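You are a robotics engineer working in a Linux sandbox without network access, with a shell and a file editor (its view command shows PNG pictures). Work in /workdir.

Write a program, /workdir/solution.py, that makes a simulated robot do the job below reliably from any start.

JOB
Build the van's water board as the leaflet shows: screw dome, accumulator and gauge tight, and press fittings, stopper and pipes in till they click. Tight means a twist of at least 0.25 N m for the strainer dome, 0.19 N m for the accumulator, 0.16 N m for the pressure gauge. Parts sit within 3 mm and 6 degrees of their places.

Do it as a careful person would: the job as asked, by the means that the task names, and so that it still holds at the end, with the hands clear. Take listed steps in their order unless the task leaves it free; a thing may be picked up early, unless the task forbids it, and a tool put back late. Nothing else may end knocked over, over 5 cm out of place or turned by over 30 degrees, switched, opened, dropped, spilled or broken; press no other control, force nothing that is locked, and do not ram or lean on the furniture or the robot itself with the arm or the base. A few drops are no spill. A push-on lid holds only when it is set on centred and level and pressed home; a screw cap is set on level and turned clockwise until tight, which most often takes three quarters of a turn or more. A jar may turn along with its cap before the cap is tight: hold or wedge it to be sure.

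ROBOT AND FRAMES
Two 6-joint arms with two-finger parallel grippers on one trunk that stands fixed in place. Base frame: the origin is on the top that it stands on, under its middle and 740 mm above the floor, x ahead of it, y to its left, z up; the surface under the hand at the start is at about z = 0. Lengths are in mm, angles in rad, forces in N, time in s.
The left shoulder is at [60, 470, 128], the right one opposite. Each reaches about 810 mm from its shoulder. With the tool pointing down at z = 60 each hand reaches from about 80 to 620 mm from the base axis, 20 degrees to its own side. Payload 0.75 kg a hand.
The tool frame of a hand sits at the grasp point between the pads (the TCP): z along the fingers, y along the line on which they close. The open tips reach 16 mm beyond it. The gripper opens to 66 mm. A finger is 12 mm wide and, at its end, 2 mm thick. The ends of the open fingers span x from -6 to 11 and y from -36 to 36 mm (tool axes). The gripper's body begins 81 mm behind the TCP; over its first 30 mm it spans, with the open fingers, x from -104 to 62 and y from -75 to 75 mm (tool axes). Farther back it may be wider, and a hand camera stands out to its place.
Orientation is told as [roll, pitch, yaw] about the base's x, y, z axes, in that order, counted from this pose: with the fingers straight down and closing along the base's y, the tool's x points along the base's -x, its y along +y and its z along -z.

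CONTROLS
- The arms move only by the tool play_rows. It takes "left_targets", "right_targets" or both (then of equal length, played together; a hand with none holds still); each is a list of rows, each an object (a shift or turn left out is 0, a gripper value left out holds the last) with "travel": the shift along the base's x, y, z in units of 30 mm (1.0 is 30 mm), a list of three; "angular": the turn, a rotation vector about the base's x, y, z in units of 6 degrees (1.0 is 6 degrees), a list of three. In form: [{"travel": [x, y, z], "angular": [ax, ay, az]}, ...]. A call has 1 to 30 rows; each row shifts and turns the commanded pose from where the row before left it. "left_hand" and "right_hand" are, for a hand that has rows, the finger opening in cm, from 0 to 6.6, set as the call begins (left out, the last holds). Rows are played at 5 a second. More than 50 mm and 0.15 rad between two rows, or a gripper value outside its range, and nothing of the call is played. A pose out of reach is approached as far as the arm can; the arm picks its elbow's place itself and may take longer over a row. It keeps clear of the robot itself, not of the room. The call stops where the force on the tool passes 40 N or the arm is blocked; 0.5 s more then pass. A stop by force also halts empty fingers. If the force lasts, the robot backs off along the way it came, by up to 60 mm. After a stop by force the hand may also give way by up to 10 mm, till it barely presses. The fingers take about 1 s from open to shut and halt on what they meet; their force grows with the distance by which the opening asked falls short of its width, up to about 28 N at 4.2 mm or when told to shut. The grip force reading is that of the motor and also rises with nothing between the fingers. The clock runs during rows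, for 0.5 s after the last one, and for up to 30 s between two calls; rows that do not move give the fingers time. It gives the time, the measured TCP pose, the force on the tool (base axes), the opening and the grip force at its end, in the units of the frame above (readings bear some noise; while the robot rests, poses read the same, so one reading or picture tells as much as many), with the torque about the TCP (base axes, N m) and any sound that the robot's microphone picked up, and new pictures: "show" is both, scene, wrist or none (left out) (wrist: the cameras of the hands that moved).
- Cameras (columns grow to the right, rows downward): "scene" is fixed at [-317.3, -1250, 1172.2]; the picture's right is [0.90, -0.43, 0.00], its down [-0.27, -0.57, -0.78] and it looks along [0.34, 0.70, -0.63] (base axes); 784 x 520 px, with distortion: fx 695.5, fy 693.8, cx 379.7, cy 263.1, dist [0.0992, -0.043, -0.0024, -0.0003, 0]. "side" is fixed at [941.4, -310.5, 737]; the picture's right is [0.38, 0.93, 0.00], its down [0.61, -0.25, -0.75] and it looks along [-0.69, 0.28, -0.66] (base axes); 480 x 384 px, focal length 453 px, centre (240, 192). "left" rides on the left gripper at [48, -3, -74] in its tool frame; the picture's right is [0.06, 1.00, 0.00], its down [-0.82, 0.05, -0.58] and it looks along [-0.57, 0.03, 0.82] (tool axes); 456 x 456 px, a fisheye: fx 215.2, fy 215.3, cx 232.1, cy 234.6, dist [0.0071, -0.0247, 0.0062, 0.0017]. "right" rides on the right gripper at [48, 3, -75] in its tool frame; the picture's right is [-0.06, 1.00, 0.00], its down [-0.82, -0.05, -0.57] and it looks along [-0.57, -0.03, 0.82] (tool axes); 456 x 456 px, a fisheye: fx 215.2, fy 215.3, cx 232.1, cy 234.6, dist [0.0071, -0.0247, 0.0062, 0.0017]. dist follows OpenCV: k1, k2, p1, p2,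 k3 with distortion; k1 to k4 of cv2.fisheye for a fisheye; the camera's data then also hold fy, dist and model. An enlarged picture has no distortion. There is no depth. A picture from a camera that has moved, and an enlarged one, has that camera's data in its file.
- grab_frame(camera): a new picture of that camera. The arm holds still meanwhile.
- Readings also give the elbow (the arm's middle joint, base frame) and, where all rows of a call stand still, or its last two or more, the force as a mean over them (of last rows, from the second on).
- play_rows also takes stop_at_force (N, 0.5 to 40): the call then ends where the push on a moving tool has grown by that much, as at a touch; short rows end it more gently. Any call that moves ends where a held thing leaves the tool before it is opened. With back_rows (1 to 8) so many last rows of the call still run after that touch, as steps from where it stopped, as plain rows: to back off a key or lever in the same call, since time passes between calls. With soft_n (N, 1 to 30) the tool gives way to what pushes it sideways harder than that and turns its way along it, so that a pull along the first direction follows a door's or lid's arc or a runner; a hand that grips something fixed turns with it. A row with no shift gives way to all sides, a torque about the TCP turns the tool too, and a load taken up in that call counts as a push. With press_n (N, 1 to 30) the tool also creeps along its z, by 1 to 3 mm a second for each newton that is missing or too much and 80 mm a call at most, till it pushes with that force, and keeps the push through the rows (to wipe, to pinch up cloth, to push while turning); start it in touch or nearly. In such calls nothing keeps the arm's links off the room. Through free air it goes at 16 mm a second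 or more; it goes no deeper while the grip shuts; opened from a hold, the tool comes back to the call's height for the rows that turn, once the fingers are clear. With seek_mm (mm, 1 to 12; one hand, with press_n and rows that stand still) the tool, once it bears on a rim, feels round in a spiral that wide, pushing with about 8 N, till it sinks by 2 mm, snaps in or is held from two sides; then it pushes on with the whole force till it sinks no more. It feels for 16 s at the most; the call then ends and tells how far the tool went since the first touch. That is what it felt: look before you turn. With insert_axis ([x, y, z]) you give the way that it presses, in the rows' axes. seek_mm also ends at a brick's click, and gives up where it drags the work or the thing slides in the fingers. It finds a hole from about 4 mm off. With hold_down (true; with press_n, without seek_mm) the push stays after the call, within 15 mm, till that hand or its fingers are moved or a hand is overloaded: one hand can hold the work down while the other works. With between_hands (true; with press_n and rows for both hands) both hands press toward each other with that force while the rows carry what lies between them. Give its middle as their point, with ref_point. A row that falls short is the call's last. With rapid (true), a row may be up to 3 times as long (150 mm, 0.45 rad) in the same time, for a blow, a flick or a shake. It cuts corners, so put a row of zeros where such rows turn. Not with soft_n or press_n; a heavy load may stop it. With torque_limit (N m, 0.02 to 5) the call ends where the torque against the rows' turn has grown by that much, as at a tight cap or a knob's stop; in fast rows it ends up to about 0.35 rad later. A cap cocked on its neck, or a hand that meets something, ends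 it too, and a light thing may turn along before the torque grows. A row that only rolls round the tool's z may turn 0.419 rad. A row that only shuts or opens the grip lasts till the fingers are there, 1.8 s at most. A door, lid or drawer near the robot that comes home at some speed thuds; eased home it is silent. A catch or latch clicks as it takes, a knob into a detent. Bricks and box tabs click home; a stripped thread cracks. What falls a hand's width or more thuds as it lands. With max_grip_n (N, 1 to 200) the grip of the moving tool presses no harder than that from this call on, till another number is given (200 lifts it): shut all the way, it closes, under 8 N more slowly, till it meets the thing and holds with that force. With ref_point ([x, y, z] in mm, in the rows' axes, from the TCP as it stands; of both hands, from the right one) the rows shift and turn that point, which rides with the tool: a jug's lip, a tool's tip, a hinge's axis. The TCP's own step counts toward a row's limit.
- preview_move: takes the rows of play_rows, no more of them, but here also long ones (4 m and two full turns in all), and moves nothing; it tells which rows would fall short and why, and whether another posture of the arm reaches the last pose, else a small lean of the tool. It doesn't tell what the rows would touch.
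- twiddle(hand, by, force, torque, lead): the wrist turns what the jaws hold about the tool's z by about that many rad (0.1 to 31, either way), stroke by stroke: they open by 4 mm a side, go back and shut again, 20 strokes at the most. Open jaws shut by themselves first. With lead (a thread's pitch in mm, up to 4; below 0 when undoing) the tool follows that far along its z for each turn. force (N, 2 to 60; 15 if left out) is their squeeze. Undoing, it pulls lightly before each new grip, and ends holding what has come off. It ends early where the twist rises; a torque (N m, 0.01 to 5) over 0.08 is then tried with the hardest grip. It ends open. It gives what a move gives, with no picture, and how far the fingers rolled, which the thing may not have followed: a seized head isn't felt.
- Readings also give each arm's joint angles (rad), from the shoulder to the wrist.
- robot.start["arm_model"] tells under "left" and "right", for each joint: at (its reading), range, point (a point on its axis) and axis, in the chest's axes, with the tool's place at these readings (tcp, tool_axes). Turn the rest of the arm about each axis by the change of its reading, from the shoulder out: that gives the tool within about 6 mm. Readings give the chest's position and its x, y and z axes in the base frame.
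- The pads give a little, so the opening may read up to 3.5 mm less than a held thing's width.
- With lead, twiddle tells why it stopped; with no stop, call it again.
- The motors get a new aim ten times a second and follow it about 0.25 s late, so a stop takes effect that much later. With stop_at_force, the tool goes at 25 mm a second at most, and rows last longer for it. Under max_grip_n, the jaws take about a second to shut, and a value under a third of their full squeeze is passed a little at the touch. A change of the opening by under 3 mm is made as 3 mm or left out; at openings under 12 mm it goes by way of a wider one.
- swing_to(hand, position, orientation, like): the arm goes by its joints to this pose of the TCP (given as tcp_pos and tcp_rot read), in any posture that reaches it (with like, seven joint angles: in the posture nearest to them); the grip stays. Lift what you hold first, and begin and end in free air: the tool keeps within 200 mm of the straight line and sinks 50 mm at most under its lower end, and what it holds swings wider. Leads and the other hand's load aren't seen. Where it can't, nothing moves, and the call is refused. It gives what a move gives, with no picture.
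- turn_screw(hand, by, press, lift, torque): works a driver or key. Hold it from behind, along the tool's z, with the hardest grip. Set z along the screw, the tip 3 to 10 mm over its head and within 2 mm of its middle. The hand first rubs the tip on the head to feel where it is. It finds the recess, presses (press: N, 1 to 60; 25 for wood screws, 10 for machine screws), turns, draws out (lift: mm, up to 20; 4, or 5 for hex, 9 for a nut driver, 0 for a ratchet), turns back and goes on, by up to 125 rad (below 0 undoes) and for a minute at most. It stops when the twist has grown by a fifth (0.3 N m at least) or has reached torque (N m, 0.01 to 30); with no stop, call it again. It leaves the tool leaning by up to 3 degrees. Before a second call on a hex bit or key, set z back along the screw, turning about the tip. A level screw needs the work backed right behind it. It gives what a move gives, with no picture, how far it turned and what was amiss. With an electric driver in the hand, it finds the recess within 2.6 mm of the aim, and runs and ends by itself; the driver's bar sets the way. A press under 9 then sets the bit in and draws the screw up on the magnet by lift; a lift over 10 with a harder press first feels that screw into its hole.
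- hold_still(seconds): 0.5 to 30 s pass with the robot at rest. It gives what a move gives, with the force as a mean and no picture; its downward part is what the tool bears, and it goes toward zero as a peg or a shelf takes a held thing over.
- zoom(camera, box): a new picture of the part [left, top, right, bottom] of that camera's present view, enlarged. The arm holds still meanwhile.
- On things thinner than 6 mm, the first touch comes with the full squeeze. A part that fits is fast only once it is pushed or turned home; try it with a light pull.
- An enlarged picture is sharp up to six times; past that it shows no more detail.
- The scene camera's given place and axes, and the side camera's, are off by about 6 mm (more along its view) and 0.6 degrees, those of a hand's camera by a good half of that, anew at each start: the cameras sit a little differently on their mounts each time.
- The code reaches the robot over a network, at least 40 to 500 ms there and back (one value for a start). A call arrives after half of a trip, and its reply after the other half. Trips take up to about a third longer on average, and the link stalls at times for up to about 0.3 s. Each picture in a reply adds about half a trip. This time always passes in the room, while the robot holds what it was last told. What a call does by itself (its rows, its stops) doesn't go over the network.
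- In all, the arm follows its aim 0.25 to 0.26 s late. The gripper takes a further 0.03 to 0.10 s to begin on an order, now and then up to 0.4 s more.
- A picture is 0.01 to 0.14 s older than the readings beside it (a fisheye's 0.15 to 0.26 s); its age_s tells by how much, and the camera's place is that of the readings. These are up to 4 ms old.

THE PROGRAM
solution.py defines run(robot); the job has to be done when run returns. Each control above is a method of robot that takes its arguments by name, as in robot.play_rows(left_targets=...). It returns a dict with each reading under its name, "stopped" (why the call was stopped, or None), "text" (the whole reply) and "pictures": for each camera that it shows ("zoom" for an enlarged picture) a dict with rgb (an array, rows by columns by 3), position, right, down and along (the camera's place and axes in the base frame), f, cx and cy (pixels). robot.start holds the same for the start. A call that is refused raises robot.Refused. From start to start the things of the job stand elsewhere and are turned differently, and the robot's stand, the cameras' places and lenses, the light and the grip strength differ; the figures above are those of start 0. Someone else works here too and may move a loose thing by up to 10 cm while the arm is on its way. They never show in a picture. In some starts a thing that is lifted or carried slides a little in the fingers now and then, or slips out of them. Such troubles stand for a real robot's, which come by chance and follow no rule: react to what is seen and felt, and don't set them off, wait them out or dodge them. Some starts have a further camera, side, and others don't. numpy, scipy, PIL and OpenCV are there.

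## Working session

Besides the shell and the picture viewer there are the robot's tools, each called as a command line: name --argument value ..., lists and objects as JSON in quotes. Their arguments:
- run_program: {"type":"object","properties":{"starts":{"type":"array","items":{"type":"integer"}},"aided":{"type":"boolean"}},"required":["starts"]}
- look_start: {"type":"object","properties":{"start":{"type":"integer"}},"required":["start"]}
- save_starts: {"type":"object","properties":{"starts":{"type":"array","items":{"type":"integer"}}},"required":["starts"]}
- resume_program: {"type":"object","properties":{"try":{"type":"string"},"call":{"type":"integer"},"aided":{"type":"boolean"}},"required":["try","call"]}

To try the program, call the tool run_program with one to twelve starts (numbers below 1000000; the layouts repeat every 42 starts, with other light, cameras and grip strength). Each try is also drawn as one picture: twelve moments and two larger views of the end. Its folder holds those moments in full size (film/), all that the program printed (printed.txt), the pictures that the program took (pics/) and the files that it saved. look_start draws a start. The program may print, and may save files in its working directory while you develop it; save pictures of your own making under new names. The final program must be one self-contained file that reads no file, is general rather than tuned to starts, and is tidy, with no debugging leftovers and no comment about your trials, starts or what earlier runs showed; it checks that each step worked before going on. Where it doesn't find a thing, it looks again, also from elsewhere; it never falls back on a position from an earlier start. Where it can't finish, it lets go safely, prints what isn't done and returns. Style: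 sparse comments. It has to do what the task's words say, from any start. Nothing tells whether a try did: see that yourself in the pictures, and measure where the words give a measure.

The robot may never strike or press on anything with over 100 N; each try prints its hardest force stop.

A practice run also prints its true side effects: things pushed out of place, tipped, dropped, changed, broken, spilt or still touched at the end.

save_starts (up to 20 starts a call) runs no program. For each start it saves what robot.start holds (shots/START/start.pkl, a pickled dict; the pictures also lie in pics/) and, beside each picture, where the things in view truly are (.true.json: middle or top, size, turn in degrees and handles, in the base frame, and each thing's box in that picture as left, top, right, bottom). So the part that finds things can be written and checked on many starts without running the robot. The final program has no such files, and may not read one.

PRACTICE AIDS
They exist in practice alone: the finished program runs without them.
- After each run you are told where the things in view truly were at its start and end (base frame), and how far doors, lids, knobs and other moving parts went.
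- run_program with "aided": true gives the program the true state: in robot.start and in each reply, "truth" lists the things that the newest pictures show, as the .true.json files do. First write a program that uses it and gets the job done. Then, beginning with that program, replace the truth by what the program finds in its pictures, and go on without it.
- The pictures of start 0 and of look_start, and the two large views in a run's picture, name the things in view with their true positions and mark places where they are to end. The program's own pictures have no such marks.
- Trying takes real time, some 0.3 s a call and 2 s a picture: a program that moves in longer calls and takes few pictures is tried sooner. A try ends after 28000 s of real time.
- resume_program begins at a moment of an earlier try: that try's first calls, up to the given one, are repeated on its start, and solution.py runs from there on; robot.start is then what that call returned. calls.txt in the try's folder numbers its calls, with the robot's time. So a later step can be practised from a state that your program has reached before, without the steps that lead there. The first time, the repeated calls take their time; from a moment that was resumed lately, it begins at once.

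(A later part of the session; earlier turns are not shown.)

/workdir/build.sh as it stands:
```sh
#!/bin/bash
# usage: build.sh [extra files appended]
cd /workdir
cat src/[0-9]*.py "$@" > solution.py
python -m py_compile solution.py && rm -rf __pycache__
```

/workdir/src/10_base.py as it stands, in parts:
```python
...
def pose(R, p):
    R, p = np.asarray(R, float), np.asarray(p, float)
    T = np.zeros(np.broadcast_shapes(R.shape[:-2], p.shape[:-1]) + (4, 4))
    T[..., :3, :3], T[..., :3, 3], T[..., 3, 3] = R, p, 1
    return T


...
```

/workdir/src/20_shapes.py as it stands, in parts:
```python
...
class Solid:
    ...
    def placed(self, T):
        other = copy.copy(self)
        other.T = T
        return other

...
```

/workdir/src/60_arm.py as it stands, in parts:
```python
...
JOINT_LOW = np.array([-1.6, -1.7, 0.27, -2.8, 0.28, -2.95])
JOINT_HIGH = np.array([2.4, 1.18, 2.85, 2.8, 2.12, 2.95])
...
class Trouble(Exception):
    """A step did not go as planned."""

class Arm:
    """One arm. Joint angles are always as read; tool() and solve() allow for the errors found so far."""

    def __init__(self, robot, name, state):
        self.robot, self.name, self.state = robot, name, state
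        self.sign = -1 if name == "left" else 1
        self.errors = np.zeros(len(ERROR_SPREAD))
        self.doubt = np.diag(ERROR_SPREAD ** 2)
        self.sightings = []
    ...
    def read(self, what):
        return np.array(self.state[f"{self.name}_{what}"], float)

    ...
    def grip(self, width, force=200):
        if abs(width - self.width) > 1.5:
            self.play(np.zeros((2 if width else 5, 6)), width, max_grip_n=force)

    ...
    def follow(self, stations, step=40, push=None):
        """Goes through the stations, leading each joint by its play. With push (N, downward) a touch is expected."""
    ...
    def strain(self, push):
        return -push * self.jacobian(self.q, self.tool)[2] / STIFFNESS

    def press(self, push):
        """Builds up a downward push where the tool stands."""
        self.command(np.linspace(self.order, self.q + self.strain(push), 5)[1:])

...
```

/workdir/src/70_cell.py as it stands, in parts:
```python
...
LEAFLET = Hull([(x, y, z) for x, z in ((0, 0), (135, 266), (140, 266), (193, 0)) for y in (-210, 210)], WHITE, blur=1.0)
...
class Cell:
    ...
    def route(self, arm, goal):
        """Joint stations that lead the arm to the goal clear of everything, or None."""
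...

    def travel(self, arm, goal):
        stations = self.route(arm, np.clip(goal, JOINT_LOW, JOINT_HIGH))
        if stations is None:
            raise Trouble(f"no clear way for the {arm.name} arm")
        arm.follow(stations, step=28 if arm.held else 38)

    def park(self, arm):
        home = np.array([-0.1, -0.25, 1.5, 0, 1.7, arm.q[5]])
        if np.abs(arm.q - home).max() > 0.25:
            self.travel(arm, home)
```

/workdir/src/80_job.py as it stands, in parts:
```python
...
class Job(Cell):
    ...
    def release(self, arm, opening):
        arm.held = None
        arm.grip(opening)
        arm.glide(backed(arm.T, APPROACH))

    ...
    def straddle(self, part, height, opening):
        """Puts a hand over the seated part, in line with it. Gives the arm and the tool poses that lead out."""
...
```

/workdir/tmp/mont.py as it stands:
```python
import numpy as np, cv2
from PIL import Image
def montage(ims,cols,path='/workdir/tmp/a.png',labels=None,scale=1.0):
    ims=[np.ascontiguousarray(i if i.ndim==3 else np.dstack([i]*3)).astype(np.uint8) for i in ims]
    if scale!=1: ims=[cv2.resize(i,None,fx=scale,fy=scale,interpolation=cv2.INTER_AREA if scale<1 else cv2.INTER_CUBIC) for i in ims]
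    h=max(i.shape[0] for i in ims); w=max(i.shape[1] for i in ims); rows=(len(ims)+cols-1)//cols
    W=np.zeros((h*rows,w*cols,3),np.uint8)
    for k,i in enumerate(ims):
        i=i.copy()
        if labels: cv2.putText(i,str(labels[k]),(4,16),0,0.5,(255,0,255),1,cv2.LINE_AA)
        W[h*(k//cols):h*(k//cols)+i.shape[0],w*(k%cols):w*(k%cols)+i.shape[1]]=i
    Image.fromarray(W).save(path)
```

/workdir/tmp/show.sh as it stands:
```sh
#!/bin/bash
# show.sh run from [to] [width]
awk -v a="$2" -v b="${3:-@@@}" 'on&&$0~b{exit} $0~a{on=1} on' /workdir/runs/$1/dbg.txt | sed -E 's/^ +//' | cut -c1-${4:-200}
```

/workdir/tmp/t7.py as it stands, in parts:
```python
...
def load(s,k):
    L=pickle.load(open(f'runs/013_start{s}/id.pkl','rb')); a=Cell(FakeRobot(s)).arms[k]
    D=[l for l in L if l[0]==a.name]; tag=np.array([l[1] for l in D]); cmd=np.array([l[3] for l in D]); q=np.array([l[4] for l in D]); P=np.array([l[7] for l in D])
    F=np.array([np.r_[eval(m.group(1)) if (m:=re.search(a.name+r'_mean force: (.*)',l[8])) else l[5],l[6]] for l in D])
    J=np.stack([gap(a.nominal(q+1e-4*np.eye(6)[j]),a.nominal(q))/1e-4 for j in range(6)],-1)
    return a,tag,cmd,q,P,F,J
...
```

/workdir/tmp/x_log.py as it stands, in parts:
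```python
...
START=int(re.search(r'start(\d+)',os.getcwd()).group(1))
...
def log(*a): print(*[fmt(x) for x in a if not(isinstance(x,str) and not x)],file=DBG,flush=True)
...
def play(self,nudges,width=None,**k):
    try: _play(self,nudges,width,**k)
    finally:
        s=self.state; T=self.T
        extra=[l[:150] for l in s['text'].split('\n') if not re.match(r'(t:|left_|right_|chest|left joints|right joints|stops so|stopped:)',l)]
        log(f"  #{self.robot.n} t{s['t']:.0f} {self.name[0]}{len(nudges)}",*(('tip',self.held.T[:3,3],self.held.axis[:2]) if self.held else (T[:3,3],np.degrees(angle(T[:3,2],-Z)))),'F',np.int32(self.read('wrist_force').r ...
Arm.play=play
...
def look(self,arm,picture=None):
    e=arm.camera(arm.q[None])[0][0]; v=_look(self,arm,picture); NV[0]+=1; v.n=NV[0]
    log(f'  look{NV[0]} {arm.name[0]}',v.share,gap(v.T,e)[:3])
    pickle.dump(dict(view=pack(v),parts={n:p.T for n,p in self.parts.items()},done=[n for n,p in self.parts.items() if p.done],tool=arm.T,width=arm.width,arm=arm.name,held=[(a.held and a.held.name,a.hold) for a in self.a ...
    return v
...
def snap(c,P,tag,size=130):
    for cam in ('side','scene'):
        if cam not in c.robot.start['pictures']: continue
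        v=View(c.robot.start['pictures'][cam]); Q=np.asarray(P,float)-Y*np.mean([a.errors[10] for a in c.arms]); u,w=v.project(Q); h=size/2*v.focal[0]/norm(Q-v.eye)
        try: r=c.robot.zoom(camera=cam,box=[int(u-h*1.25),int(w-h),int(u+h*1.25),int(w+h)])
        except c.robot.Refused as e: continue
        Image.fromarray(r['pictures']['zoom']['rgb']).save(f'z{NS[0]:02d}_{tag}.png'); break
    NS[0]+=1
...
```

```bash
cd /workdir; tmp/show.sh 014_start0 "PICK" "STRADDLE" | grep -v look; for s in 0 17; do echo == $s; tmp/show.sh 014_start$s "STRADDLE" | grep -E "lag|TRUTH|heard|seen" | sed -E 's/lag (-?[0-9]+) M \[[^ ]+ [^ ]+ ([^ ]+)\].*/\1:\2/' | tr '\n' ' '; done
```

```text
PICK seal left tilt 10.1 at 13.8 open 23.2 [324.9 250.2 17.0] [-.00 -.01 1.0]
#15 t33 r9 [361.7 -479.2 337.3] 13.6 F [7 0 5]
#16 t34 l2 [364.8 516.1 332.1] 12.2 F [4 0 3] w 23.8 .00
#18 t43 l38 [310.0 227.1 73.7] 10.1 F [0 0 4]
seen seal [325.1 250.4 18.8] [-.01 .01 1.0] moved [.24 .22 -.26] [61.5 .93 1.9]
#20 t45 l3 [312.8 228.8 63.0] 10.2 F [0 -1 2]
#21 t46 l6 [317.2 227.4 30.5] 10.3 F [0 0 3]
#22 t49 l5 [317.4 227.8 29.8] 10.3 F [0 -2 4] w 5.0 28.0
#23 t50 l6 tip [324.8 251.0 49.2] [-.01 .01] F [-1 1 -3] w 5.0 28.3
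LAY_OVER seal left tilt 10.0 at 13.8 open 23.2 [382.0 108.0 65.0] [.00 .00 1.0]
#25 t60 l39 tip [383.9 108.0 88.8] [.00 .01] F [-3 4 1] w 5.0 28.3
#27 t66 r27 [412.7 36.6 148.8] 46.6 F [-11 -8 -1]
hold [10, 11] .92 [2.9 1.7 .78 -.40 -.88 .28]
#29 t67 l3 tip [380.7 108.9 70.9] [.00 -.01] F [0 0 3] w 5.0 28.4
#30 t68 l2 tip [382.3 107.6 71.5] [.00 .01] F [-1 1 1] w 5.0 28.7
hold [12, 13] .92 [.33 .05 .27 -.09 .04 .01]
#33 t70 l2 tip [381.0 108.2 64.6] [-.00 .00] F [1 0 2] w 5.0 27.7
#34 t70 l2 tip [381.1 107.9 64.8] [.00 -.00] F [-6 6 -1] w 5.0 28.1
#35 t71 l2 tip [381.1 107.5 65.1] [.00 .00] F [-5 5 0] w 5.0 27.6
#36 t72 l2 tip [381.9 107.2 65.0] [-.00 .00] F [-1 0 0] w 5.0 27.7
#37 t74 l2 [361.2 119.5 78.2] 10.7 F [-5 3 -1] w 14.0 .10
#38 t75 l6 [363.8 127.5 121.9] 10.6 F [-1 -1 -5]
CHECK seal
seen seal [382.2 107.4 60.2] [.02 -.05 1.0] moved [.24 -.56 9.2] [65.4 .88 1.8]
PICK screen left tilt 1.5 at 32.0 open 47.5 [199.5 -12.5 8.4] [-.01 .03 1.0]
#42 t80 r17 [366.2 -479.8 336.8] 13.2 F [6 0 4]
#43 t82 l2 [364.9 127.5 124.3] 10.7 F [-1 0 -4] w 47.9 .10
#44 t87 l24 [199.5 -10.5 87.3] 1.5 F [-2 10 0]
seen screen [199.6 -12.6 30.0] [-.01 .02 1.0] moved [.27 -.58 -.37] [32.8 .67 1.4]
#46 t89 l3 [199.6 -11.5 72.0] 1.2 F [0 0 2]
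#47 t90 l6 [199.4 -12.7 39.8] 1.1 F [0 0 1]
#48 t93 l5 [198.5 -12.4 37.5] 1.1 F [0 -2 4] w 28.4 13.5
#49 t95 l6 tip [199.0 -12.8 37.0] [-.01 .02] F [1 -1 -5] w 28.4 13.8
INSERT screen left tilt .00 at 32.0 open 47.5 [382.0 108.0 53.0] [.00 .00 1.0]
#50 t98 l12 tip [382.1 108.7 82.6] [.00 .00] F [1 0 2] w 28.4 13.9
#52 t102 r16 [428.8 -7.0 165.5] 46.4 F [-11 -8 -2]
hold [17, 18] .55 [.79 .31 -.82 .01 1.5 -.04]
#54 t103 l3 tip [381.8 107.4 67.1] [.00 .00] F [7 -10 -1] w 28.4 14.0
hold [19, 20] .54 [.48 -.04 .44 -.08 -.13 .00]
#57 t105 l2 tip [381.6 110.0 61.2] [.00 -.00] F [-5 6 0] w 28.4 13.7
#58 t106 l2 tip [380.9 106.7 62.9] [-.00 .00] F [-5 7 -1] w 28.4 13.7
#59 t107 l2 tip [382.1 107.9 63.0] [-.00 -.00] F [0 -1 -1] w 28.4 14.1
#60 t108 l5 tip [381.8 109.0 52.1] [.01 -.01] F [0 -1 3] w 28.4 13.7
#61 t109 l2 tip [381.9 108.5 51.1] [.00 -.01] F [6 -6 2] w 28.4 13.4
press 0
#62 t111 l5 tip [382.2 107.9 52.3] [.01 -.00] F [0 -2 -1] w 28.4 13.9
#63 t112 l2 [382.4 108.1 81.7] .84 F [-3 2 -2] w 47.5 .10
#64 t114 l6 [383.0 107.4 128.4] .94 F [0 -1 -5]
CHECK screen
seen screen [381.7 107.3 73.0] [-.00 .01 1.0] moved [-.30 -.67 .01] [33.8 .72 1.2]
PICK dome left tilt 4.1 at 30.0 open 66.0 [329.8 336.0 9.4] [-.06 -.04 1.0]
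#68 t119 r16 [366.2 -479.2 336.5] 13.7 F [7 0 5]
#69 t120 l2 [384.3 107.4 130.3] 1.1 F [3 -3 -2] w 65.5 .20
#70 t123 l12 [327.4 333.2 85.4] 4.1 F [0 1 2]
seen dome [327.8 334.8 34.1] [-.03 -.04 1.0] moved [-.54 -.14 .17] [43.7 .70 2.9]
#72 t124 l3 [326.1 332.9 70.9] 3.2 F [0 -1 2]
#73 t126 l6 [326.3 334.8 38.5] 3.3 F [2 0 4]
#74 t127 l2 [327.5 335.5 39.3] 3.0 F [-4 2 -1]
#75 t129 l5 [328.6 335.3 40.3] 2.6 F [-5 1 0] w 50.8 16.6
#76 t131 l6 tip [328.4 334.3 41.7] [-.03 -.04] F [0 1 -5] w 50.8 16.8
INSERT dome left tilt .00 at 30.0 open 66.0 [382.0 108.0 57.0] [.00 .00 1.0]
#77 t136 l23 tip [381.7 109.0 119.6] [.00 .00] F [-4 7 -1] w 50.8 16.2
#79 t140 r15 [430.9 -3.5 203.4] 46.7 F [-7 -5 -1]
hold [24, 25] .64 [-.58 .49 -1.7 -.05 -2.1 -.01]
#81 t142 l4 tip [381.9 109.5 99.5] [.00 -.01] F [-4 3 -1] w 50.8 16.2
#82 t143 l2 tip [382.6 107.8 101.8] [-.00 -.00] F [0 -1 -4] w 50.8 16.6
hold [26, 27] .49 [.71 -.22 4.8 -.30 1.4 .01]
#85 t145 l8 tip [382.9 107.8 65.7] [.00 .00] F [3 -3 2] w 50.8 16.4
#86 t146 l2 tip [382.1 108.5 63.5] [.00 -.00] F [6 -6 1] w 50.8 16.6
#87 t147 l2 tip [381.7 108.2 63.4] [.00 -.00] F [4 -5 0] w 50.8 16.8
#88 t149 l5 tip [381.9 108.3 59.9] [-.00 .00] F [3 -2 16] w 50.8 16.2
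#89 t152 l10 tip [382.0 108.2 59.6] [-.00 .00] F [-5 7 12] w 50.8 16.4
#90 t155 l16 tip [382.1 108.2 58.7] [.00 -.00] F [-2 1 11] w 50.8 15.9
#91 t160 l23 tip [381.1 107.8 57.1] [.01 -.01] F [-4 3 9] w 50.8 16.2
#92 t162 l2 tip [381.3 108.0 56.0] [-.00 .00] F [4 -7 5] w 50.8 16.6
press 0
#93 t163 l5 tip [381.3 107.9 56.0] [-.00 .00] F [2 -3 3] w 50.8 16.3
#94 t164 l2 [380.5 107.4 89.9] .74 F [1 -2 0] w 65.9 .00
#95 t166 l6 [381.0 108.3 132.8] .73 F [2 -2 -4]
CHECK dome
seen dome [382.4 108.0 84.0] [-.02 .00 1.0] moved [.44 .03 4.4] [20.6 .68 2.0]
== 0
12:.19 17:.22 12:.23 8:.21 17:.19 13:.21 9:.19 9:.15 11:.25 9:.22 TRUTH [(-53.0, 0, [58.0, 108.0])] 12:.16 15:.15 13:.17 11:.22 12:.23 13:.20 15:.22 15:.14 8:.21 18:.12 TRUTH [(149.0, 0, [57.0, 107.0])] 11:.14 7:.18 9:.18 0:.07 2:.14 2:.15 5:.18 4:.21 7:.17 4:.21 TRUTH [(-12.0, 0, [56.0, 106.0])] 7:.23 12:.25 9:.15 TRUTH [(-62.0, 0, [56.0, 106.0])] 8:.15 5:.22 9:.21 TRUTH [(-114.0, 0, [56.0, 106.0])] 18:.22 16:.19 14:.18 14:.23 TRUTH [(-180.0, 0, [55.0, 105.0])] seen dome [381.6 108.0 80.4] [-.01 .02 1.0] moved [-.38 -.04 .77] [19.8 .70 2.4] == 17
7:.14 11:.12 5:.18 6:.12 7:.11 6:.11 6:.14 4:.12 5:.13 10:.11 TRUTH [(8.0, 0, [49.0, 178.0])] 6:.09 2:.14 4:.14 4:.13 5:.12 0:.12 5:.14 10:.13 8:.12 3:.11 TRUTH [(-163.0, 0, [48.0, 177.0])] 4:.11 5:.11 6:.14 3:.13 8:.12 5:.09 6:.09 4:.14 8:.15 7:.11 TRUTH [(28.0, 0, [47.0, 176.0])] 2:.13 7:.13 6:.12 TRUTH [(-24.0, 0, [47.0, 176.0])] 10:.14 10:.13 11:.11 TRUTH [(-75.0, 0, [46.0, 175.0])] 9:.16 11:.12 6:.12 10:.11 TRUTH [(-142.0, 0, [46.0, 175.0])] seen accumulator [381.4 .88 112.7] [-.00 .01 1.0] moved [-.58 .88 -.35] [23.7 .53 1.2] 
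```

```bash
cd /workdir; tmp/show.sh 014_start19 "INSERT" | grep -v look | awk '/PICK/{on=0} /INSERT/{on=1} on'; tmp/show.sh 014_start25 "PICK" | grep -v look; tmp/show.sh 014_start16 "PICK" | tail -3; ls runs/014_start0/z*; python -c "
import sys; sys.path[:0]=['tmp']
from mont import montage; from PIL import Image; import numpy as np,glob
montage([np.array(Image.open(f)) for f in sorted(glob.glob('runs/014_start0/z*'))[:3]+sorted(glob.glob('runs/014_start0/z*'))[-1:]],2,scale=1)"
```

```text
INSERT blue fitting right tilt 50.0 at 52.8 open 42.0 [294.0 108.0 39.0] [.00 .00 1.0]
#24 t49 r28 tip [291.8 109.2 77.0] [.01 -.00] F [-2 -12 0] w 22.2 28.2
#27 t58 l33 [335.2 122.2 117.6] 46.4 F [-9 8 -1]
hold [10, 11] .86 [-2.4 .65 .30 .06 .69 .14]
#29 t59 r3 tip [296.1 106.2 60.0] [-.00 .01] F [0 1 3] w 22.2 28.8
#30 t60 r2 tip [294.7 109.4 60.8] [.00 -.00] F [0 -2 0] w 22.2 29.5
#31 t61 r2 tip [294.8 107.0 59.7] [.00 .01] F [3 12 -2] w 22.2 29.2
#32 t62 r2 tip [293.8 106.6 58.4] [-.00 .01] F [2 11 -1] w 22.2 29.0
hold [12, 13] .84 [.00 -.28 .23 -.07 .21 -.17]
#35 t64 r2 tip [293.0 107.4 56.1] [-.00 .01] F [1 12 -2] w 22.2 29.2
#36 t65 r2 tip [293.5 107.8 57.0] [.00 .00] F [-1 -5 -2] w 22.2 28.5
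#37 t66 r5 tip [293.1 106.7 42.9] [.01 .01] F [0 3 4] w 22.2 29.6
#38 t68 r3 tip [293.9 107.3 38.0] [-.00 .00] F [-1 1 8] w 22.2 28.9
press 10
#39 t69 r5 tip [294.8 107.8 36.5] [-.02 .00] F [1 7 24] w 22.2 29.6 heard: snap
press 3
#40 t71 r5 tip [295.2 107.8 36.6] [-.02 .00] F [2 7 7] w 22.2 29.1
press 0
#41 t72 r5 tip [295.2 107.9 36.7] [-.02 .00] F [0 3 -1] w 22.2 28.9
#42 t73 r2 [289.6 107.0 92.0] 50.5 F [0 2 0] w 42.2 .10
#43 t75 r6 [255.9 98.7 121.0] 50.9 F [1 11 -2]
CHECK blue fitting
seen blue fitting [293.9 108.0 67.0] [-.00 -.00 1.0] moved [-.11 .04 .05] [71.8 .86 1.7]
INSERT green fitting right tilt 50.0 at 52.8 open 42.0 [294.0 36.0 39.0] [.00 .00 1.0]
#55 t96 r20 tip [295.2 35.0 76.4] [-.01 .00] F [-6 -6 0] w 23.2 28.6
#57 t101 l16 [295.0 79.1 118.8] 46.9 F [1 0 2]
hold [17, 18] .74 [.83 .98 -1.5 -.05 -1.0 -.01]
#59 t102 r3 tip [293.2 35.3 61.0] [-.00 .00] F [0 -2 1] w 23.2 29.2
hold [19, 20] .83 [-.98 -.84 .62 .24 -1.2 -.20]
#62 t104 r2 tip [295.2 36.7 58.1] [-.00 -.00] F [-6 -7 0] w 23.2 29.3
#63 t105 r2 tip [294.2 36.1 58.4] [.00 .00] F [5 4 -2] w 23.2 28.9
#64 t106 r2 tip [294.0 35.3 55.8] [.00 .00] F [8 6 -2] w 23.2 29.1
#65 t107 r2 tip [294.1 36.2 56.7] [-.00 -.00] F [2 2 -4] w 23.2 28.8
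#66 t108 r4 tip [293.2 35.2 43.9] [.00 .01] F [2 2 4] w 23.2 29.2
#67 t110 r4 tip [293.3 35.7 37.9] [.01 -.00] F [2 0 9] w 23.2 28.8
press 10
#68 t111 r5 tip [293.3 35.7 36.6] [.02 -.01] F [2 2 26] w 23.2 29.2 heard: snap
press 3
#69 t113 r5 tip [293.3 35.9 36.8] [.02 -.01] F [0 1 7] w 23.2 28.7
press 0
#70 t114 r5 tip [293.3 35.8 36.8] [.02 -.01] F [0 0 -1] w 23.2 29.0
#71 t116 r2 [296.7 31.7 90.2] 48.8 F [-1 -1 -1] w 42.2 .00
#72 t118 r6 [314.1 2.1 117.8] 48.8 F [6 6 -2]
CHECK green fitting
seen green fitting [294.0 36.2 66.9] [-.00 -.00 1.0] moved [-.02 .17 -.08] [88.2 .92 1.8]
INSERT stopper right tilt 50.0 at 33.8 open 40.0 [294.0 -108.0 39.0] [.00 .00 1.0]
#85 t140 r21 tip [295.0 -110.2 77.1] [-.01 .01] F [0 0 2] w 20.1 28.8
#87 t146 l28 [264.5 -72.0 118.0] 46.9 F [-3 8 1]
hold [24, 25] .91 [-.54 -.30 -.41 .08 1.8 -.19]
#89 t148 r3 tip [293.6 -107.4 60.8] [.00 .01] F [-1 2 4] w 20.1 28.8
hold [26, 27] .93 [1.0 .28 -.05 .09 -.21 -.24]
#92 t150 r2 tip [292.7 -108.5 55.4] [.00 .00] F [-2 0 2] w 20.1 28.9
#93 t150 r2 tip [294.6 -108.6 55.9] [-.00 .00] F [4 3 -3] w 20.1 28.6
#94 t152 r2 tip [293.6 -107.6 58.4] [.00 -.00] F [0 0 -5] w 20.1 28.9
#95 t153 r2 tip [294.4 -107.7 57.0] [-.00 -.00] F [-2 -4 1] w 20.1 29.1
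#96 t154 r5 tip [293.7 -108.4 47.7] [.01 .00] F [4 2 4] w 20.1 28.6
#97 t156 r5 tip [294.1 -108.3 39.5] [.00 -.01] F [-2 -1 9] w 20.1 28.4
press 10
#98 t158 r5 tip [294.1 -108.1 39.4] [.00 -.01] F [-3 0 21] w 20.1 28.6
press 18
#99 t159 r5 tip [294.1 -108.1 39.6] [.00 -.02] F [-1 -1 1] w 20.1 29.5 stopped in row 5 (right hand): the force on the tool passed its limit at 43 N (the readings are from after the stop); the command
PICK blue fitting right tilt 24.7 at 30.1 open 42.0 [477.5 -325.7 21.0] [-.64 .77 .00]
#15 t34 r2 [489.3 -255.0 229.7] 11.3 F [-9 -4 -4] w 41.9 .00
#16 t40 r26 [459.4 -278.1 71.5] 24.7 F [1 1 4]
seen blue fitting [458.5 -302.5 20.9] [-.63 .78 .00] moved [.15 .12 -.15] [55.8 .76 1.9]
#18 t42 r3 [461.0 -288.2 58.9] 24.6 F [2 1 3]
#19 t43 r2 [459.6 -286.2 57.1] 24.6 F [8 4 -1]
#20 t44 r2 [459.3 -289.0 57.0] 24.4 F [8 5 -2]
#21 t46 r6 [458.7 -301.2 29.1] 24.5 F [2 1 3]
#22 t47 r2 [460.6 -301.0 29.0] 24.8 F [-8 -4 0]
#23 t49 r5 [460.9 -301.0 29.0] 24.8 F [-7 -4 1] w 22.3 30.8
#24 t51 r6 tip [478.1 -326.0 50.7] [-.63 .78] F [-1 -1 -4] w 22.3 30.7
INSERT blue fitting right tilt 70.0 at 30.1 open 42.0 [294.0 108.0 39.0] [.00 .00 1.0]
#25 t57 r25 tip [290.4 107.0 75.9] [.01 .00] F [-1 -12 1] w 22.3 30.6
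#27 t64 l30 [310.9 123.4 170.9] 12.6 F [-7 7 -2]
hold [10, 11] .66 [-.38 -.43 .68 .07 -.21 -.34]
#29 t66 r3 tip [295.7 106.7 58.9] [.00 .01] F [-1 -10 1] w 22.3 31.3
#30 t67 r2 tip [294.6 109.2 60.4] [-.00 -.01] F [1 17 -4] w 22.3 31.3
hold [12, 13] .65 [.28 .23 -.02 -.01 .29 -.20]
#33 t69 r2 tip [294.9 108.2 57.3] [-.00 .00] F [0 -10 2] w 22.3 30.9
#34 t70 r2 tip [294.6 109.4 57.1] [.00 -.00] F [1 16 -4] w 22.3 30.5
#35 t71 r2 tip [293.9 108.5 57.0] [.00 -.00] F [1 12 -4] w 22.3 30.4
#36 t73 r5 tip [293.5 107.4 44.7] [.00 .01] F [2 2 4] w 22.3 30.8
#37 t74 r4 tip [293.8 108.0 39.2] [-.01 .00] F [-1 -12 7] w 22.3 31.1
press 10
#38 t76 r5 tip [294.2 108.2 39.0] [-.02 .00] F [-1 -3 26] w 22.3 30.6
press 18
#39 t78 r5 tip [294.7 108.1 39.1] [-.05 .01] F [0 0 0] w 22.3 30.4 stopped in row 5 (right hand): the force on the tool passed its limit at 40 N (the readings are from after the stop); the commanded p
#18 t40 l32 [239.9 249.3 82.8] 29.8 F [1 -1 2]
look9 l .92 [-.51 .27 .59]
UNSEEN gauge [-.25 .07 -.89]
runs/014_start0/z00_seal.png
runs/014_start0/z01_screen.png
runs/014_start0/z02_dome.png
runs/014_start0/z03_tw8.png
runs/014_start0/z04_tw8.png
runs/014_start0/z05_tw8.png
runs/014_start0/z06_tw14.png
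runs/014_start0/z07_tw22.png
runs/014_start0/z08_tw200.png
```

View /workdir/tmp/a.png

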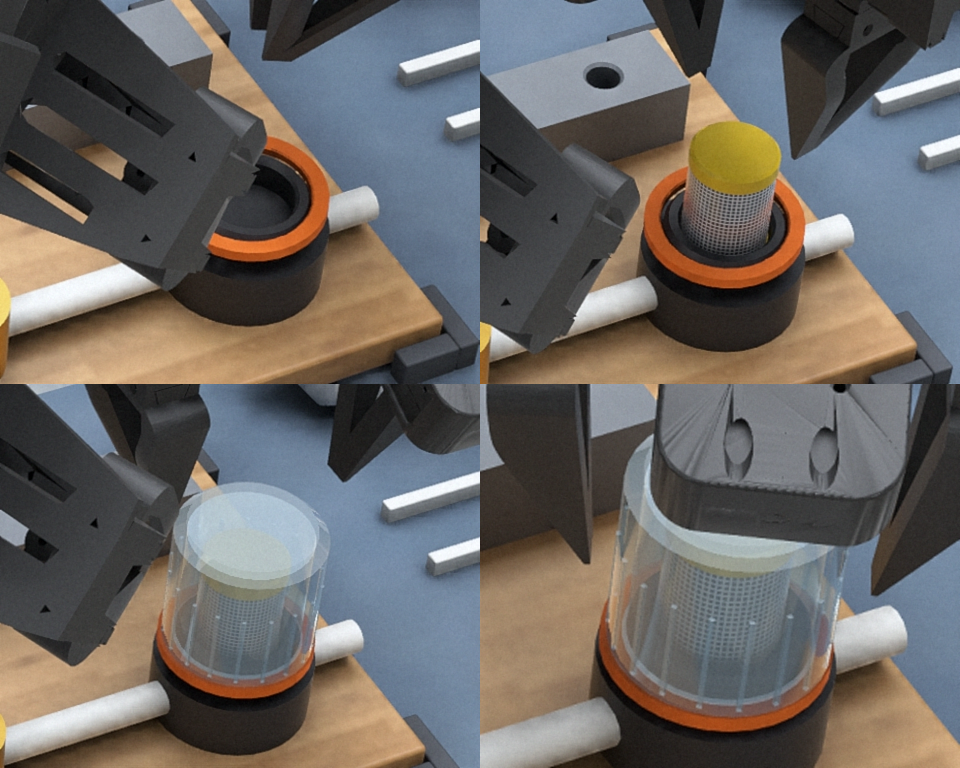

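```bash
cd /workdir; for s in 19 39; do grep -B1 -A1 "press_n" runs/012_start$s/dbg.txt | sed -E 's/array//g; s/ +/ /g' | cut -c1-230 | head -3; done; tail -3 runs/014_start25/calls.txt;  tail -3 runs/014_start19/calls.txt; python - <<'EOF'
import pickle
for s,v in((19,27),(25,13)):
    d=pickle.load(open(f'/workdir/runs/014_start{s}/v{v}.pkl','rb')); print(d['state'].keys()); break
EOF
```

```text
 #88 t123.5 l 7 {'left_hand': 0.0} [292.6 37.1 89.5] tilt 0.5 F [-5.3 11.2 0.3] M [-0.07 -0.02 -0.05] w 22.6 29.1 
 #89 t126.1 l 10 {'press_n': 28} [294.5 36.3 83.4] tilt 1.2 F [-2.7 5.7 28.1] M [0.36 0.28 0.06] w 22.2 29.5 heard: snap
 #92 t128.4 l 4 {'left_hand': 3.6} [291.8 33. 72.4] tilt 1.1 F [-1.1 1.3 19.8] M [0.52 0.02 0.13] w 35.9 0.0 ('tip', ([291.3, 32.8, 26. ]), ([ 0., -0.])) 
 #96 t136.2 l 7 {'left_hand': 0.0} [294.3 36.7 89.9] tilt 0.4 F [-3.7 4.8 0.3] M [ 0.08 0.02 -0.03] w 23.1 33.1 
 #97 t138.8 l 10 {'press_n': 28} [294.8 34.9 85.1] tilt 1.7 F [-5.9 9.9 28. ] M [ 0.42 0.1 -0.02] w 22.9 33.0 heard: snap
 #100 t140.0 l 4 {'left_hand': 3.6} [294. 32.6 71.4] tilt 1.2 F [-0.2 -1.6 0.8] M [ 0.05 0.01 -0.1 ] w 32.8 0.0 ('tip', ([293.4, 34.2, 23.3]), ([-0. , -0.01])) stopped in row 1 (left hand): the force on the tool passed its limit a
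37 74.5 s play_rows
38 76.2 s play_rows
39 77.9 s play_rows
97 156.1 s play_rows
98 157.8 s play_rows
99 159.3 s play_rows
dict_keys(['stopped', 'text', 't', 'left_tcp_pos', 'left_tcp_rot', 'left_wrist_force', 'left_torque', 'left_grip_width', 'left_grasp_force', 'left_joint angles', 'left_elbow', 'right_tcp_pos', 'right_tcp_rot', 'right_wrist_force', 'right_torque', 'right_grip_width', 'right_grasp_force', 'right_joint angles', 'right_elbow', 'chest position', 'chest axes', 'sounds', "right joints allow a turn about the tool's z of", "left joints allow a turn about the tool's z of", 'left_mean force', 'right_mean force', 'heard'])
```

```bash
cd /workdir; sed -i 's/^STIFFNESS = .*/STIFFNESS = np.array([185, 185, 185, 120, 120, 20]) * 1e3/' src/60_arm.py; cat >> tmp/x_log.py <<'EOF'
def restore(robot,run,v):
    d=pickle.load(open(f'/workdir/runs/{run}/v{v}.pkl','rb')); s0=pickle.load(open(f'/workdir/shots/{START%42}/start.pkl','rb')); robot.start={**s0,**robot.start,'pictures':s0['pictures']}
    c=Job(robot); c.leaflet=LEAFLET.placed(d['leaflet'])
    for n,T in d['parts'].items(): c.parts[n].T=T; c.parts[n].seen=True; c.parts[n].done=n in d['done']
    for a,e,(h,H) in zip(c.arms,d['errors'],d['held']): a.errors=e; a.held=h and c.parts[h]; a.hold=H
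    for a,x in zip(c.arms,d.get('cal',())): a.doubt,a.sightings,a.mount=x
    return c
EOF
sed -i "s/errors=\[a.errors for a in self.arms\],/errors=[a.errors for a in self.arms],cal=[(a.doubt,a.sightings,a.mount) for a in self.arms],/" tmp/x_log.py
cat > tmp/x_r.py <<'EOF'
def run(robot):
    c=restore(robot,f'014_start{START}',{19:27,25:13}[START]); a=c.arms[1]; a.order=a.q+a.strain(8)
    for k in range(2):
        for f in (14,20,25,29,32,32,32):
            a.press(f); log('    M',a.read('torque'))
            if c.state['sounds']: a.press(0); return
        a.press(0); a.press(0); p=a.held; a.held=None; a.grip(32); snap(c,p.T[:3,3]+Z*20,'open',70); a.grip(0); a.held=p
EOF
./build.sh tmp/x_log.py tmp/x_r.py
```

```text
(no output)
```

resume_program --try "014_start25" --call 37

```text
start 25: the program ran to its end; ended at 113 s after 24 calls; force stops 0; side effects: wb check1 is still touched; picture: runs/015_start25/film.png
truly, at the start (base frame, mm): dome seal middle [325.0, 230.0, 19.0], turned -90.0 degrees; strainer screen middle [322.0, 387.0, 31.0], turned -156.0 degrees; strainer dome middle [179.0, 166.0, 32.0], turned 65.0 degrees; accumulator middle [512.0, 523.0, 27.0], turned -123.0 degrees; pressure gauge middle [254.0, 243.0, 32.0], turned -69.0 degrees; check fitting middle [459.0, -323.0, 21.0], turned 39.0 degrees; pipe tail middle [380.0, -320.0, 49.0], turned -90.0 degrees; check fitting middle [216.0, 32.0, 21.0], turned -123.0 degrees; pipe tail middle [380.0, -390.0, 49.0], turned -90.0 degrees; check fitting middle [311.0, -377.0, 21.0], turned 122.0 degrees; pipe tail middle [380.0, -250.0, 49.0], turned -90.0 degrees; port stopper middle [227.0, -388.0, 20.0], turned 113.0 degrees; manifold plate middle [340.0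, -20.0, 36.0], turned -90.0 degrees; water kit board middle [330.0, -20.0, 15.0], turned -90.0 degrees; water board leaflet middle [613.0, 79.0, 133.0], turned -90.0 degrees
truly, at the end (base frame, mm): dome seal middle [325.0, 230.0, 19.0], turned -90.0 degrees; strainer screen middle [322.0, 387.0, 31.0], turned -156.0 degrees; strainer dome middle [179.0, 166.0, 32.0], turned 66.0 degrees; accumulator middle [512.0, 523.0, 27.0], turned -123.0 degrees; pressure gauge middle [254.0, 243.0, 32.0], turned -69.0 degrees; check fitting middle [295.0, 89.0, 68.0], turned 169.0 degrees; pipe tail middle [380.0, -320.0, 49.0], turned -90.0 degrees; check fitting middle [216.0, 33.0, 21.0], turned -123.0 degrees; pipe tail middle [380.0, -390.0, 49.0], turned -90.0 degrees; check fitting middle [311.0, -376.0, 21.0], turned 122.0 degrees; pipe tail middle [380.0, -250.0, 49.0], turned -90.0 degrees; port stopper middle [227.0, -387.0, 20.0], turned 113.0 degrees; manifold plate middle [340.0, -20.0, 36.0], turned -90.0 degrees; water kit board middle [330.0, -20.0, 15.0], turned -90.0 degrees; water board leaflet middle [613.0, 79.0, 133.0], turned -90.0 degrees
truly, parts that move: label printer cover turns from 0 (shut) to 110 (open) degrees: -0 at the start, -0 to -0 on the way, -0 at the end
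```

```bash
cd /workdir; tr '\n' ' ' < runs/015_start25/dbg.txt | sed -E 's/ +/ /g; s/press/\npress/g'; cp runs/015_start25/z00_open.png tmp/a.png
```

```text
 
press 14 #1 t76 r5 tip [294.1 108.0 39.5] [-.02 -.00] F [-4 -7 15] w 22.3 31.2 M [.04 .12 .05] 
press 20 #2 t78 r5 tip [294.3 108.1 39.5] [-.04 .00] F [-4 -10 21] w 22.3 31.0 M [.15 .07 .11] 
press 25 #3 t80 r5 tip [295.0 108.0 39.7] [-.06 .00] F [-4 -4 26] w 22.3 31.2 M [.08 .10 .02] 
press 29 #4 t81 r5 tip [295.4 108.1 39.7] [-.09 .00] F [-4 -9 30] w 22.0 31.2 M [.19 .09 .07] 
press 32 #5 t83 r5 tip [295.8 108.0 39.5] [-.12 .01] F [-4 -10 35] w 22.0 31.3 M [.23 .15 .12] 
press 32 #6 t85 r5 tip [296.1 108.0 39.6] [-.14 .01] F [-4 -6 35] w 22.0 31.2 M [.22 .14 .17] 
press 32 #7 t86 r5 tip [296.7 107.9 39.4] [-.16 .01] F [-4 -7 34] w 22.0 30.5 M [.17 .16 .16] 
press 0 #8 t88 r5 tip [296.9 108.0 39.3] [-.17 .00] F [-1 -4 -1] w 22.0 31.1 
press 0 #9 t90 r5 tip [297.0 108.1 39.4] [-.17 -.00] F [-2 -3 0] w 22.0 31.1 #10 t91 r2 [283.8 108.6 67.3] 79.4 F [-1 -6 0] w 32.2 .10 #12 t94 r5 [284.1 108.4 67.6] 79.4 F [-1 0 0] w 22.0 30.9 
press 14 #13 t95 r5 tip [298.0 108.6 39.7] [-.18 -.01] F [-4 -4 15] w 22.0 31.2 M [-.10 .12 -.02] 
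press 20 #14 t97 r5 tip [298.3 108.6 39.5] [-.20 -.01] F [-2 0 21] w 22.0 31.1 M [-.25 .10 -.01] 
press 25 #15 t99 r5 tip [298.8 108.6 39.8] [-.21 -.01] F [-4 -5 26] w 22.0 30.9 M [-.09 .41 -.07] 
press 29 #16 t100 r5 tip [299.0 108.9 40.2] [-.22 -.02] F [-4 0 33] w 22.0 30.5 M [-.11 1.7 -.15] 
press 32 #17 t102 r5 tip [299.1 109.2 40.6] [-.23 -.03] F [-4 5 36] w 22.0 30.8 M [.10 2.4 -.42] 
press 32 #18 t104 r5 tip [299.0 109.3 41.1] [-.24 -.04] F [-4 -6 38] w 22.0 30.8 M [.06 2.4 -.29] 
press 32 #19 t106 r5 tip [299.1 109.4 41.2] [-.25 -.04] F [-5 -8 38] w 22.0 31.3 M [-.07 2.4 -.30] 
press 0 #20 t107 r5 tip [299.4 109.3 41.3] [-.25 -.04] F [-2 -3 0] w 22.3 31.3 
press 0 #21 t109 r5 tip [299.4 109.3 41.4] [-.25 -.04] F [-1 -8 0] w 22.3 31.4 #22 t110 r2 [284.0 108.6 68.4] 84.2 F [0 -6 1] w 32.2 .00 #24 t113 r5 [284.2 108.6 68.6] 84.2 F [-2 -9 0] w 22.3 30.9 
```

View /workdir/tmp/a.png

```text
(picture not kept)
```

```bash
cd /workdir; cat > tmp/x_r.py <<'EOF'
def run(robot):
    c=restore(robot,f'014_start{START}',{19:27,25:13}[START]); a=c.arms[1]; a.order=a.q+a.strain(8)
    a.press(0); p=a.held; c.release(a,42); a,out=c.straddle(p,50,36); a.grip(0)
    for f in (6,10,13,16,19,22,25,28,31,33):
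        a.press(f); log('    M',a.read('torque'))
        if c.state['sounds']: break
    a.press(0); a.grip(36)
EOF
./build.sh tmp/x_log.py tmp/x_r.py
```

```text
(no output)
```

resume_program --try "014_start25" --call 37

```text
start 25: the program crashed; ended at 86 s after 4 calls; force stops 0; side effects: none; picture: runs/016_start25/film.png
truly, at the start (base frame, mm): dome seal middle [325.0, 230.0, 19.0], turned -90.0 degrees; strainer screen middle [322.0, 387.0, 31.0], turned -156.0 degrees; strainer dome middle [179.0, 166.0, 32.0], turned 65.0 degrees; accumulator middle [512.0, 523.0, 27.0], turned -123.0 degrees; pressure gauge middle [254.0, 243.0, 32.0], turned -69.0 degrees; check fitting middle [459.0, -323.0, 21.0], turned 39.0 degrees; pipe tail middle [380.0, -320.0, 49.0], turned -90.0 degrees; check fitting middle [216.0, 32.0, 21.0], turned -123.0 degrees; pipe tail middle [380.0, -390.0, 49.0], turned -90.0 degrees; check fitting middle [311.0, -377.0, 21.0], turned 122.0 degrees; pipe tail middle [380.0, -250.0, 49.0], turned -90.0 degrees; port stopper middle [227.0, -388.0, 20.0], turned 113.0 degrees; manifold plate middle [340.0, -20.0, 36.0], turned -90.0 degrees; water kit board middle [330.0, -20.0, 15.0], turned -90.0 degrees; water board leaflet middle [613.0, 79.0, 133.0], turned -90.0 degrees
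truly, at the end (base frame, mm): dome seal middle [325.0, 230.0, 19.0], turned -90.0 degrees; strainer screen middle [322.0, 387.0, 31.0], turned -156.0 degrees; strainer dome middle [179.0, 166.0, 32.0], turned 65.0 degrees; accumulator middle [512.0, 523.0, 27.0], turned -123.0 degrees; pressure gauge middle [254.0, 243.0, 32.0], turned -69.0 degrees; check fitting middle [294.0, 88.0, 68.0], turned 170.0 degrees; pipe tail middle [380.0, -320.0, 49.0], turned -90.0 degrees; check fitting middle [216.0, 32.0, 21.0], turned -123.0 degrees; pipe tail middle [380.0, -390.0, 49.0], turned -90.0 degrees; check fitting middle [311.0, -377.0, 21.0], turned 122.0 degrees; pipe tail middle [380.0, -250.0, 49.0], turned -90.0 degrees; port stopper middle [227.0, -388.0, 20.0], turned 113.0 degrees; manifold plate middle [340.0, -20.0, 36.0], turned -90.0 degrees; water kit board middle [330.0, -20.0, 15.0], turned -90.0 degrees; water board leaflet middle [613.0, 79.0, 133.0], turned -90.0 degrees
Traceback (most recent call last):
  File "solution.py", line 1640, in run
    a.press(0); p=a.held; c.release(a,42); a,out=c.straddle(p,50,36); a.grip(0)
                                                 ~~~~~~~~~~^^^^^^^^^
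  File "solution.py", line 1622, in g
    x=before(self,*a,**k) if before else None; r=f(self,*a,**k)
                                                 ~^^^^^^^^^^^^^
  File "solution.py", line 1565, in straddle
    self.park(self.other(arm))
    ~~~~~~~~~^^^^^^^^^^^^^^^^^
  File "solution.py", line 1259, in park
    self.travel(arm, home)
    ~~~~~~~~~~~^^^^^^^^^^^
  File "solution.py", line 1254, in travel
    arm.follow(stations, step=28 if arm.held else 38)
    ~~~~~~~~~~^^^^^^^^^^^^^^^^^^^^^^^^^^^^^^^^^^^^^^^
  File "solution.py", line 1030, in follow
    self.command((path + play * leans)[1:] + self.strain(push or 0))
    ~~~~~~~~~~~~^^^^^^^^^^^^^^^^^^^^^^^^^^^^^^^^^^^^^^^^^^^^^^^^^^^^
  File "solution.py", line 1010, in command
    self.play([*np.repeat(moves / pieces[:, None], pieces, 0), np.zeros(6)])
    ~~~~~~~~~^^^^^^^^^^^^^^^^^^^^^^^^^^^^^^^^^^^^^^^^^^^^^^^^^^^^^^^^^^^^^^^
  File "solution.py", line 1595, in play
    try: _play(self,nudges,width,**k)
         ~~~~~^^^^^^^^^^^^^^^^^^^^^^^
  File "solution.py", line 997, in play
    raise Trouble(f"{self.name} arm: {self.state['stopped'] or 'out of reach'}")
<run_path>.Trouble: right arm: out of reach
```

```bash
cd /workdir; sed -i 's/extra=\[l\[:150\]/extra=[l[:260]/' tmp/x_log.py; cat runs/016_start25/dbg.txt; python - <<'EOF'
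s=open('/workdir/src/70_cell.py').read()
a=s.index('    def travel('); b=s.index('    def park(')
s=s[:a]+'''    def travel(self, arm, goal, tries=3):
        stations = self.route(arm, np.clip(goal, JOINT_LOW, JOINT_HIGH))
        if stations is None:
            raise Trouble(f"no clear way for the {arm.name} arm")
        try:
            arm.follow(stations, step=28 if arm.held else 38)
        except FellShort:
            if tries == 1:
                raise
            self.travel(arm, goal, tries - 1)

'''+s[b:]
open('/workdir/src/70_cell.py','w').write(s)
s=open('/workdir/src/60_arm.py').read()
s=s.replace('''class Arm:''','''class FellShort(Trouble):
    """An arm did not reach a pose."""


class Arm:''')
s=s.replace('''                raise Trouble(f"{self.name} arm: {self.state['stopped'] or 'out of reach'}")''','''                raise Trouble(self.state["stopped"]) if self.state["stopped"] else FellShort("the arm fell short")''')
open('/workdir/src/60_arm.py','w').write(s)
EOF
sed -i "s/,\*extra)$/,*extra,self.q if extra and 'reach' in extra[0] else '')/" tmp/x_log.py; ./build.sh tmp/x_log.py tmp/x_r.py
```

```text
  press 0
  #1 t76 r5 tip [293.8 108.1 39.6] [-.01 -.01] F [-2 -5 0] w 22.3 31.2
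  #2 t78 r2 [284.7 109.4 71.8] 70.3 F [-1 -10 1] w 42.2 .00
  #3 t80 r6 [242.0 112.7 88.7] 70.4 F [0 -1 -5]
STRADDLE blue fitting
  #4 t86 r44 [81.8 -250.7 646.4] 77.8 F [0 1 -4] right hand out of reach, approached as far as the arm can: row 23 (row 23: the arm can't take that pose from this posture; short by 33.0 mm and 0.052 
```

resume_program --try "014_start25" --call 37

```text
start 25: the program ran to its end; ended at 114 s after 20 calls; force stops 0; side effects: none; picture: runs/017_start25/film.png
truly, at the start (base frame, mm): dome seal middle [325.0, 230.0, 19.0], turned -90.0 degrees; strainer screen middle [322.0, 387.0, 31.0], turned -156.0 degrees; strainer dome middle [179.0, 166.0, 32.0], turned 65.0 degrees; accumulator middle [512.0, 523.0, 27.0], turned -123.0 degrees; pressure gauge middle [254.0, 243.0, 32.0], turned -69.0 degrees; check fitting middle [459.0, -323.0, 21.0], turned 39.0 degrees; pipe tail middle [380.0, -320.0, 49.0], turned -90.0 degrees; check fitting middle [216.0, 32.0, 21.0], turned -123.0 degrees; pipe tail middle [380.0, -390.0, 49.0], turned -90.0 degrees; check fitting middle [311.0, -377.0, 21.0], turned 122.0 degrees; pipe tail middle [380.0, -250.0, 49.0], turned -90.0 degrees; port stopper middle [227.0, -388.0, 20.0], turned 113.0 degrees; manifold plate middle [340.0, -20.0, 36.0], turned -90.0 degrees; water kit board middle [330.0, -20.0, 15.0], turned -90.0 degrees; water board leaflet middle [613.0, 79.0, 133.0], turned -90.0 degrees
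truly, at the end (base frame, mm): dome seal middle [325.0, 230.0, 19.0], turned -90.0 degrees; strainer screen middle [322.0, 387.0, 31.0], turned -156.0 degrees; strainer dome middle [179.0, 166.0, 32.0], turned 65.0 degrees; accumulator middle [512.0, 523.0, 27.0], turned -123.0 degrees; pressure gauge middle [254.0, 243.0, 32.0], turned -69.0 degrees; check fitting middle [294.0, 88.0, 67.0], turned 169.0 degrees; pipe tail middle [380.0, -320.0, 49.0], turned -90.0 degrees; check fitting middle [216.0, 32.0, 21.0], turned -122.0 degrees; pipe tail middle [380.0, -390.0, 49.0], turned -90.0 degrees; check fitting middle [311.0, -377.0, 21.0], turned 122.0 degrees; pipe tail middle [380.0, -250.0, 49.0], turned -90.0 degrees; port stopper middle [227.0, -388.0, 20.0], turned 113.0 degrees; manifold plate middle [340.0, -20.0, 36.0], turned -90.0 degrees; water kit board middle [330.0, -20.0, 15.0], turned -90.0 degrees; water board leaflet middle [613.0, 79.0, 133.0], turned -90.0 degrees; orange t-shirt middle [398.0, -757.0, 32.0], its own corners (two of the hem, then the upper outer ends) [[337.0, -761.0, 2.0], [390.0, -755.0, 1.0], [431.0, -858.0, 1.0], [347.0, -682.0, 1.0]], the middle of its top edge [481.0, -766.0, 3.0], 18% lying open
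```

```bash
cd /workdir; cat runs/017_start25/dbg.txt | tr '\n' ' ' | sed -E 's/ +/ /g; s/press/\npress/g'
```

```text
 
press 0 #1 t76 r5 tip [293.8 108.1 39.6] [-.01 -.01] F [-2 -5 0] w 22.3 31.2 #2 t78 r2 [284.7 109.4 71.8] 70.3 F [-1 -10 1] w 42.2 .00 #3 t80 r6 [242.8 112.4 88.4] 70.2 F [0 2 -5] STRADDLE blue fitting #4 t86 r44 [80.6 -250.5 646.0] 77.5 F [-1 1 -7] right hand out of reach, approached as far as the arm can: row 23 (row 23: the arm can't take that pose from this posture; short by 33.0 mm and 0.052 rad) [.76 -.56 .97 .71 1.5 1.8] #5 t90 r16 [358.1 -482.2 337.9] 12.3 F [1 0 4] #6 t91 l2 [311.2 121.3 172.5] 12.7 F [-4 6 -2] w 36.0 .00 #7 t94 l12 [295.1 105.1 127.9] .36 F [1 0 3] look1 l .07 [.00 .00 .00] #9 t96 l2 [294.9 107.2 128.8] .15 F [6 -9 2] #10 t98 l7 [293.2 108.2 89.4] .12 F [1 -1 3] #11 t99 l2 [293.3 109.0 88.3] .15 F [-3 4 0] #12 t100 l2 [293.8 108.3 89.4] .06 F [-4 7 -1] #13 t102 l5 [294.1 107.8 89.7] .07 F [-3 7 1] w 22.6 31.1 
press 6 #14 t104 l5 [294.3 107.6 89.1] .07 F [0 1 5] M [-.03 .08 -.02] 
press 10 #15 t106 l5 [294.4 107.7 89.0] .10 F [0 -2 11] M [-.03 -.05 .02] 
press 13 #16 t107 l5 [294.4 107.6 89.0] .14 F [0 0 15] M [-.09 .09 -.03] 
press 16 #17 t109 l5 [294.4 107.6 89.0] .14 F [-1 2 18] M [.01 .11 -.05] 
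press 19 #18 t111 l5 [294.2 107.8 88.0] .24 F [0 -3 23] heard: snap M [.02 .07 .06] 
press 0 #19 t113 l5 [294.0 107.8 88.0] .09 F [-3 6 -7] #20 t114 l2 [293.9 108.3 88.8] .30 F [-1 2 -1] w 35.6 .10 
```

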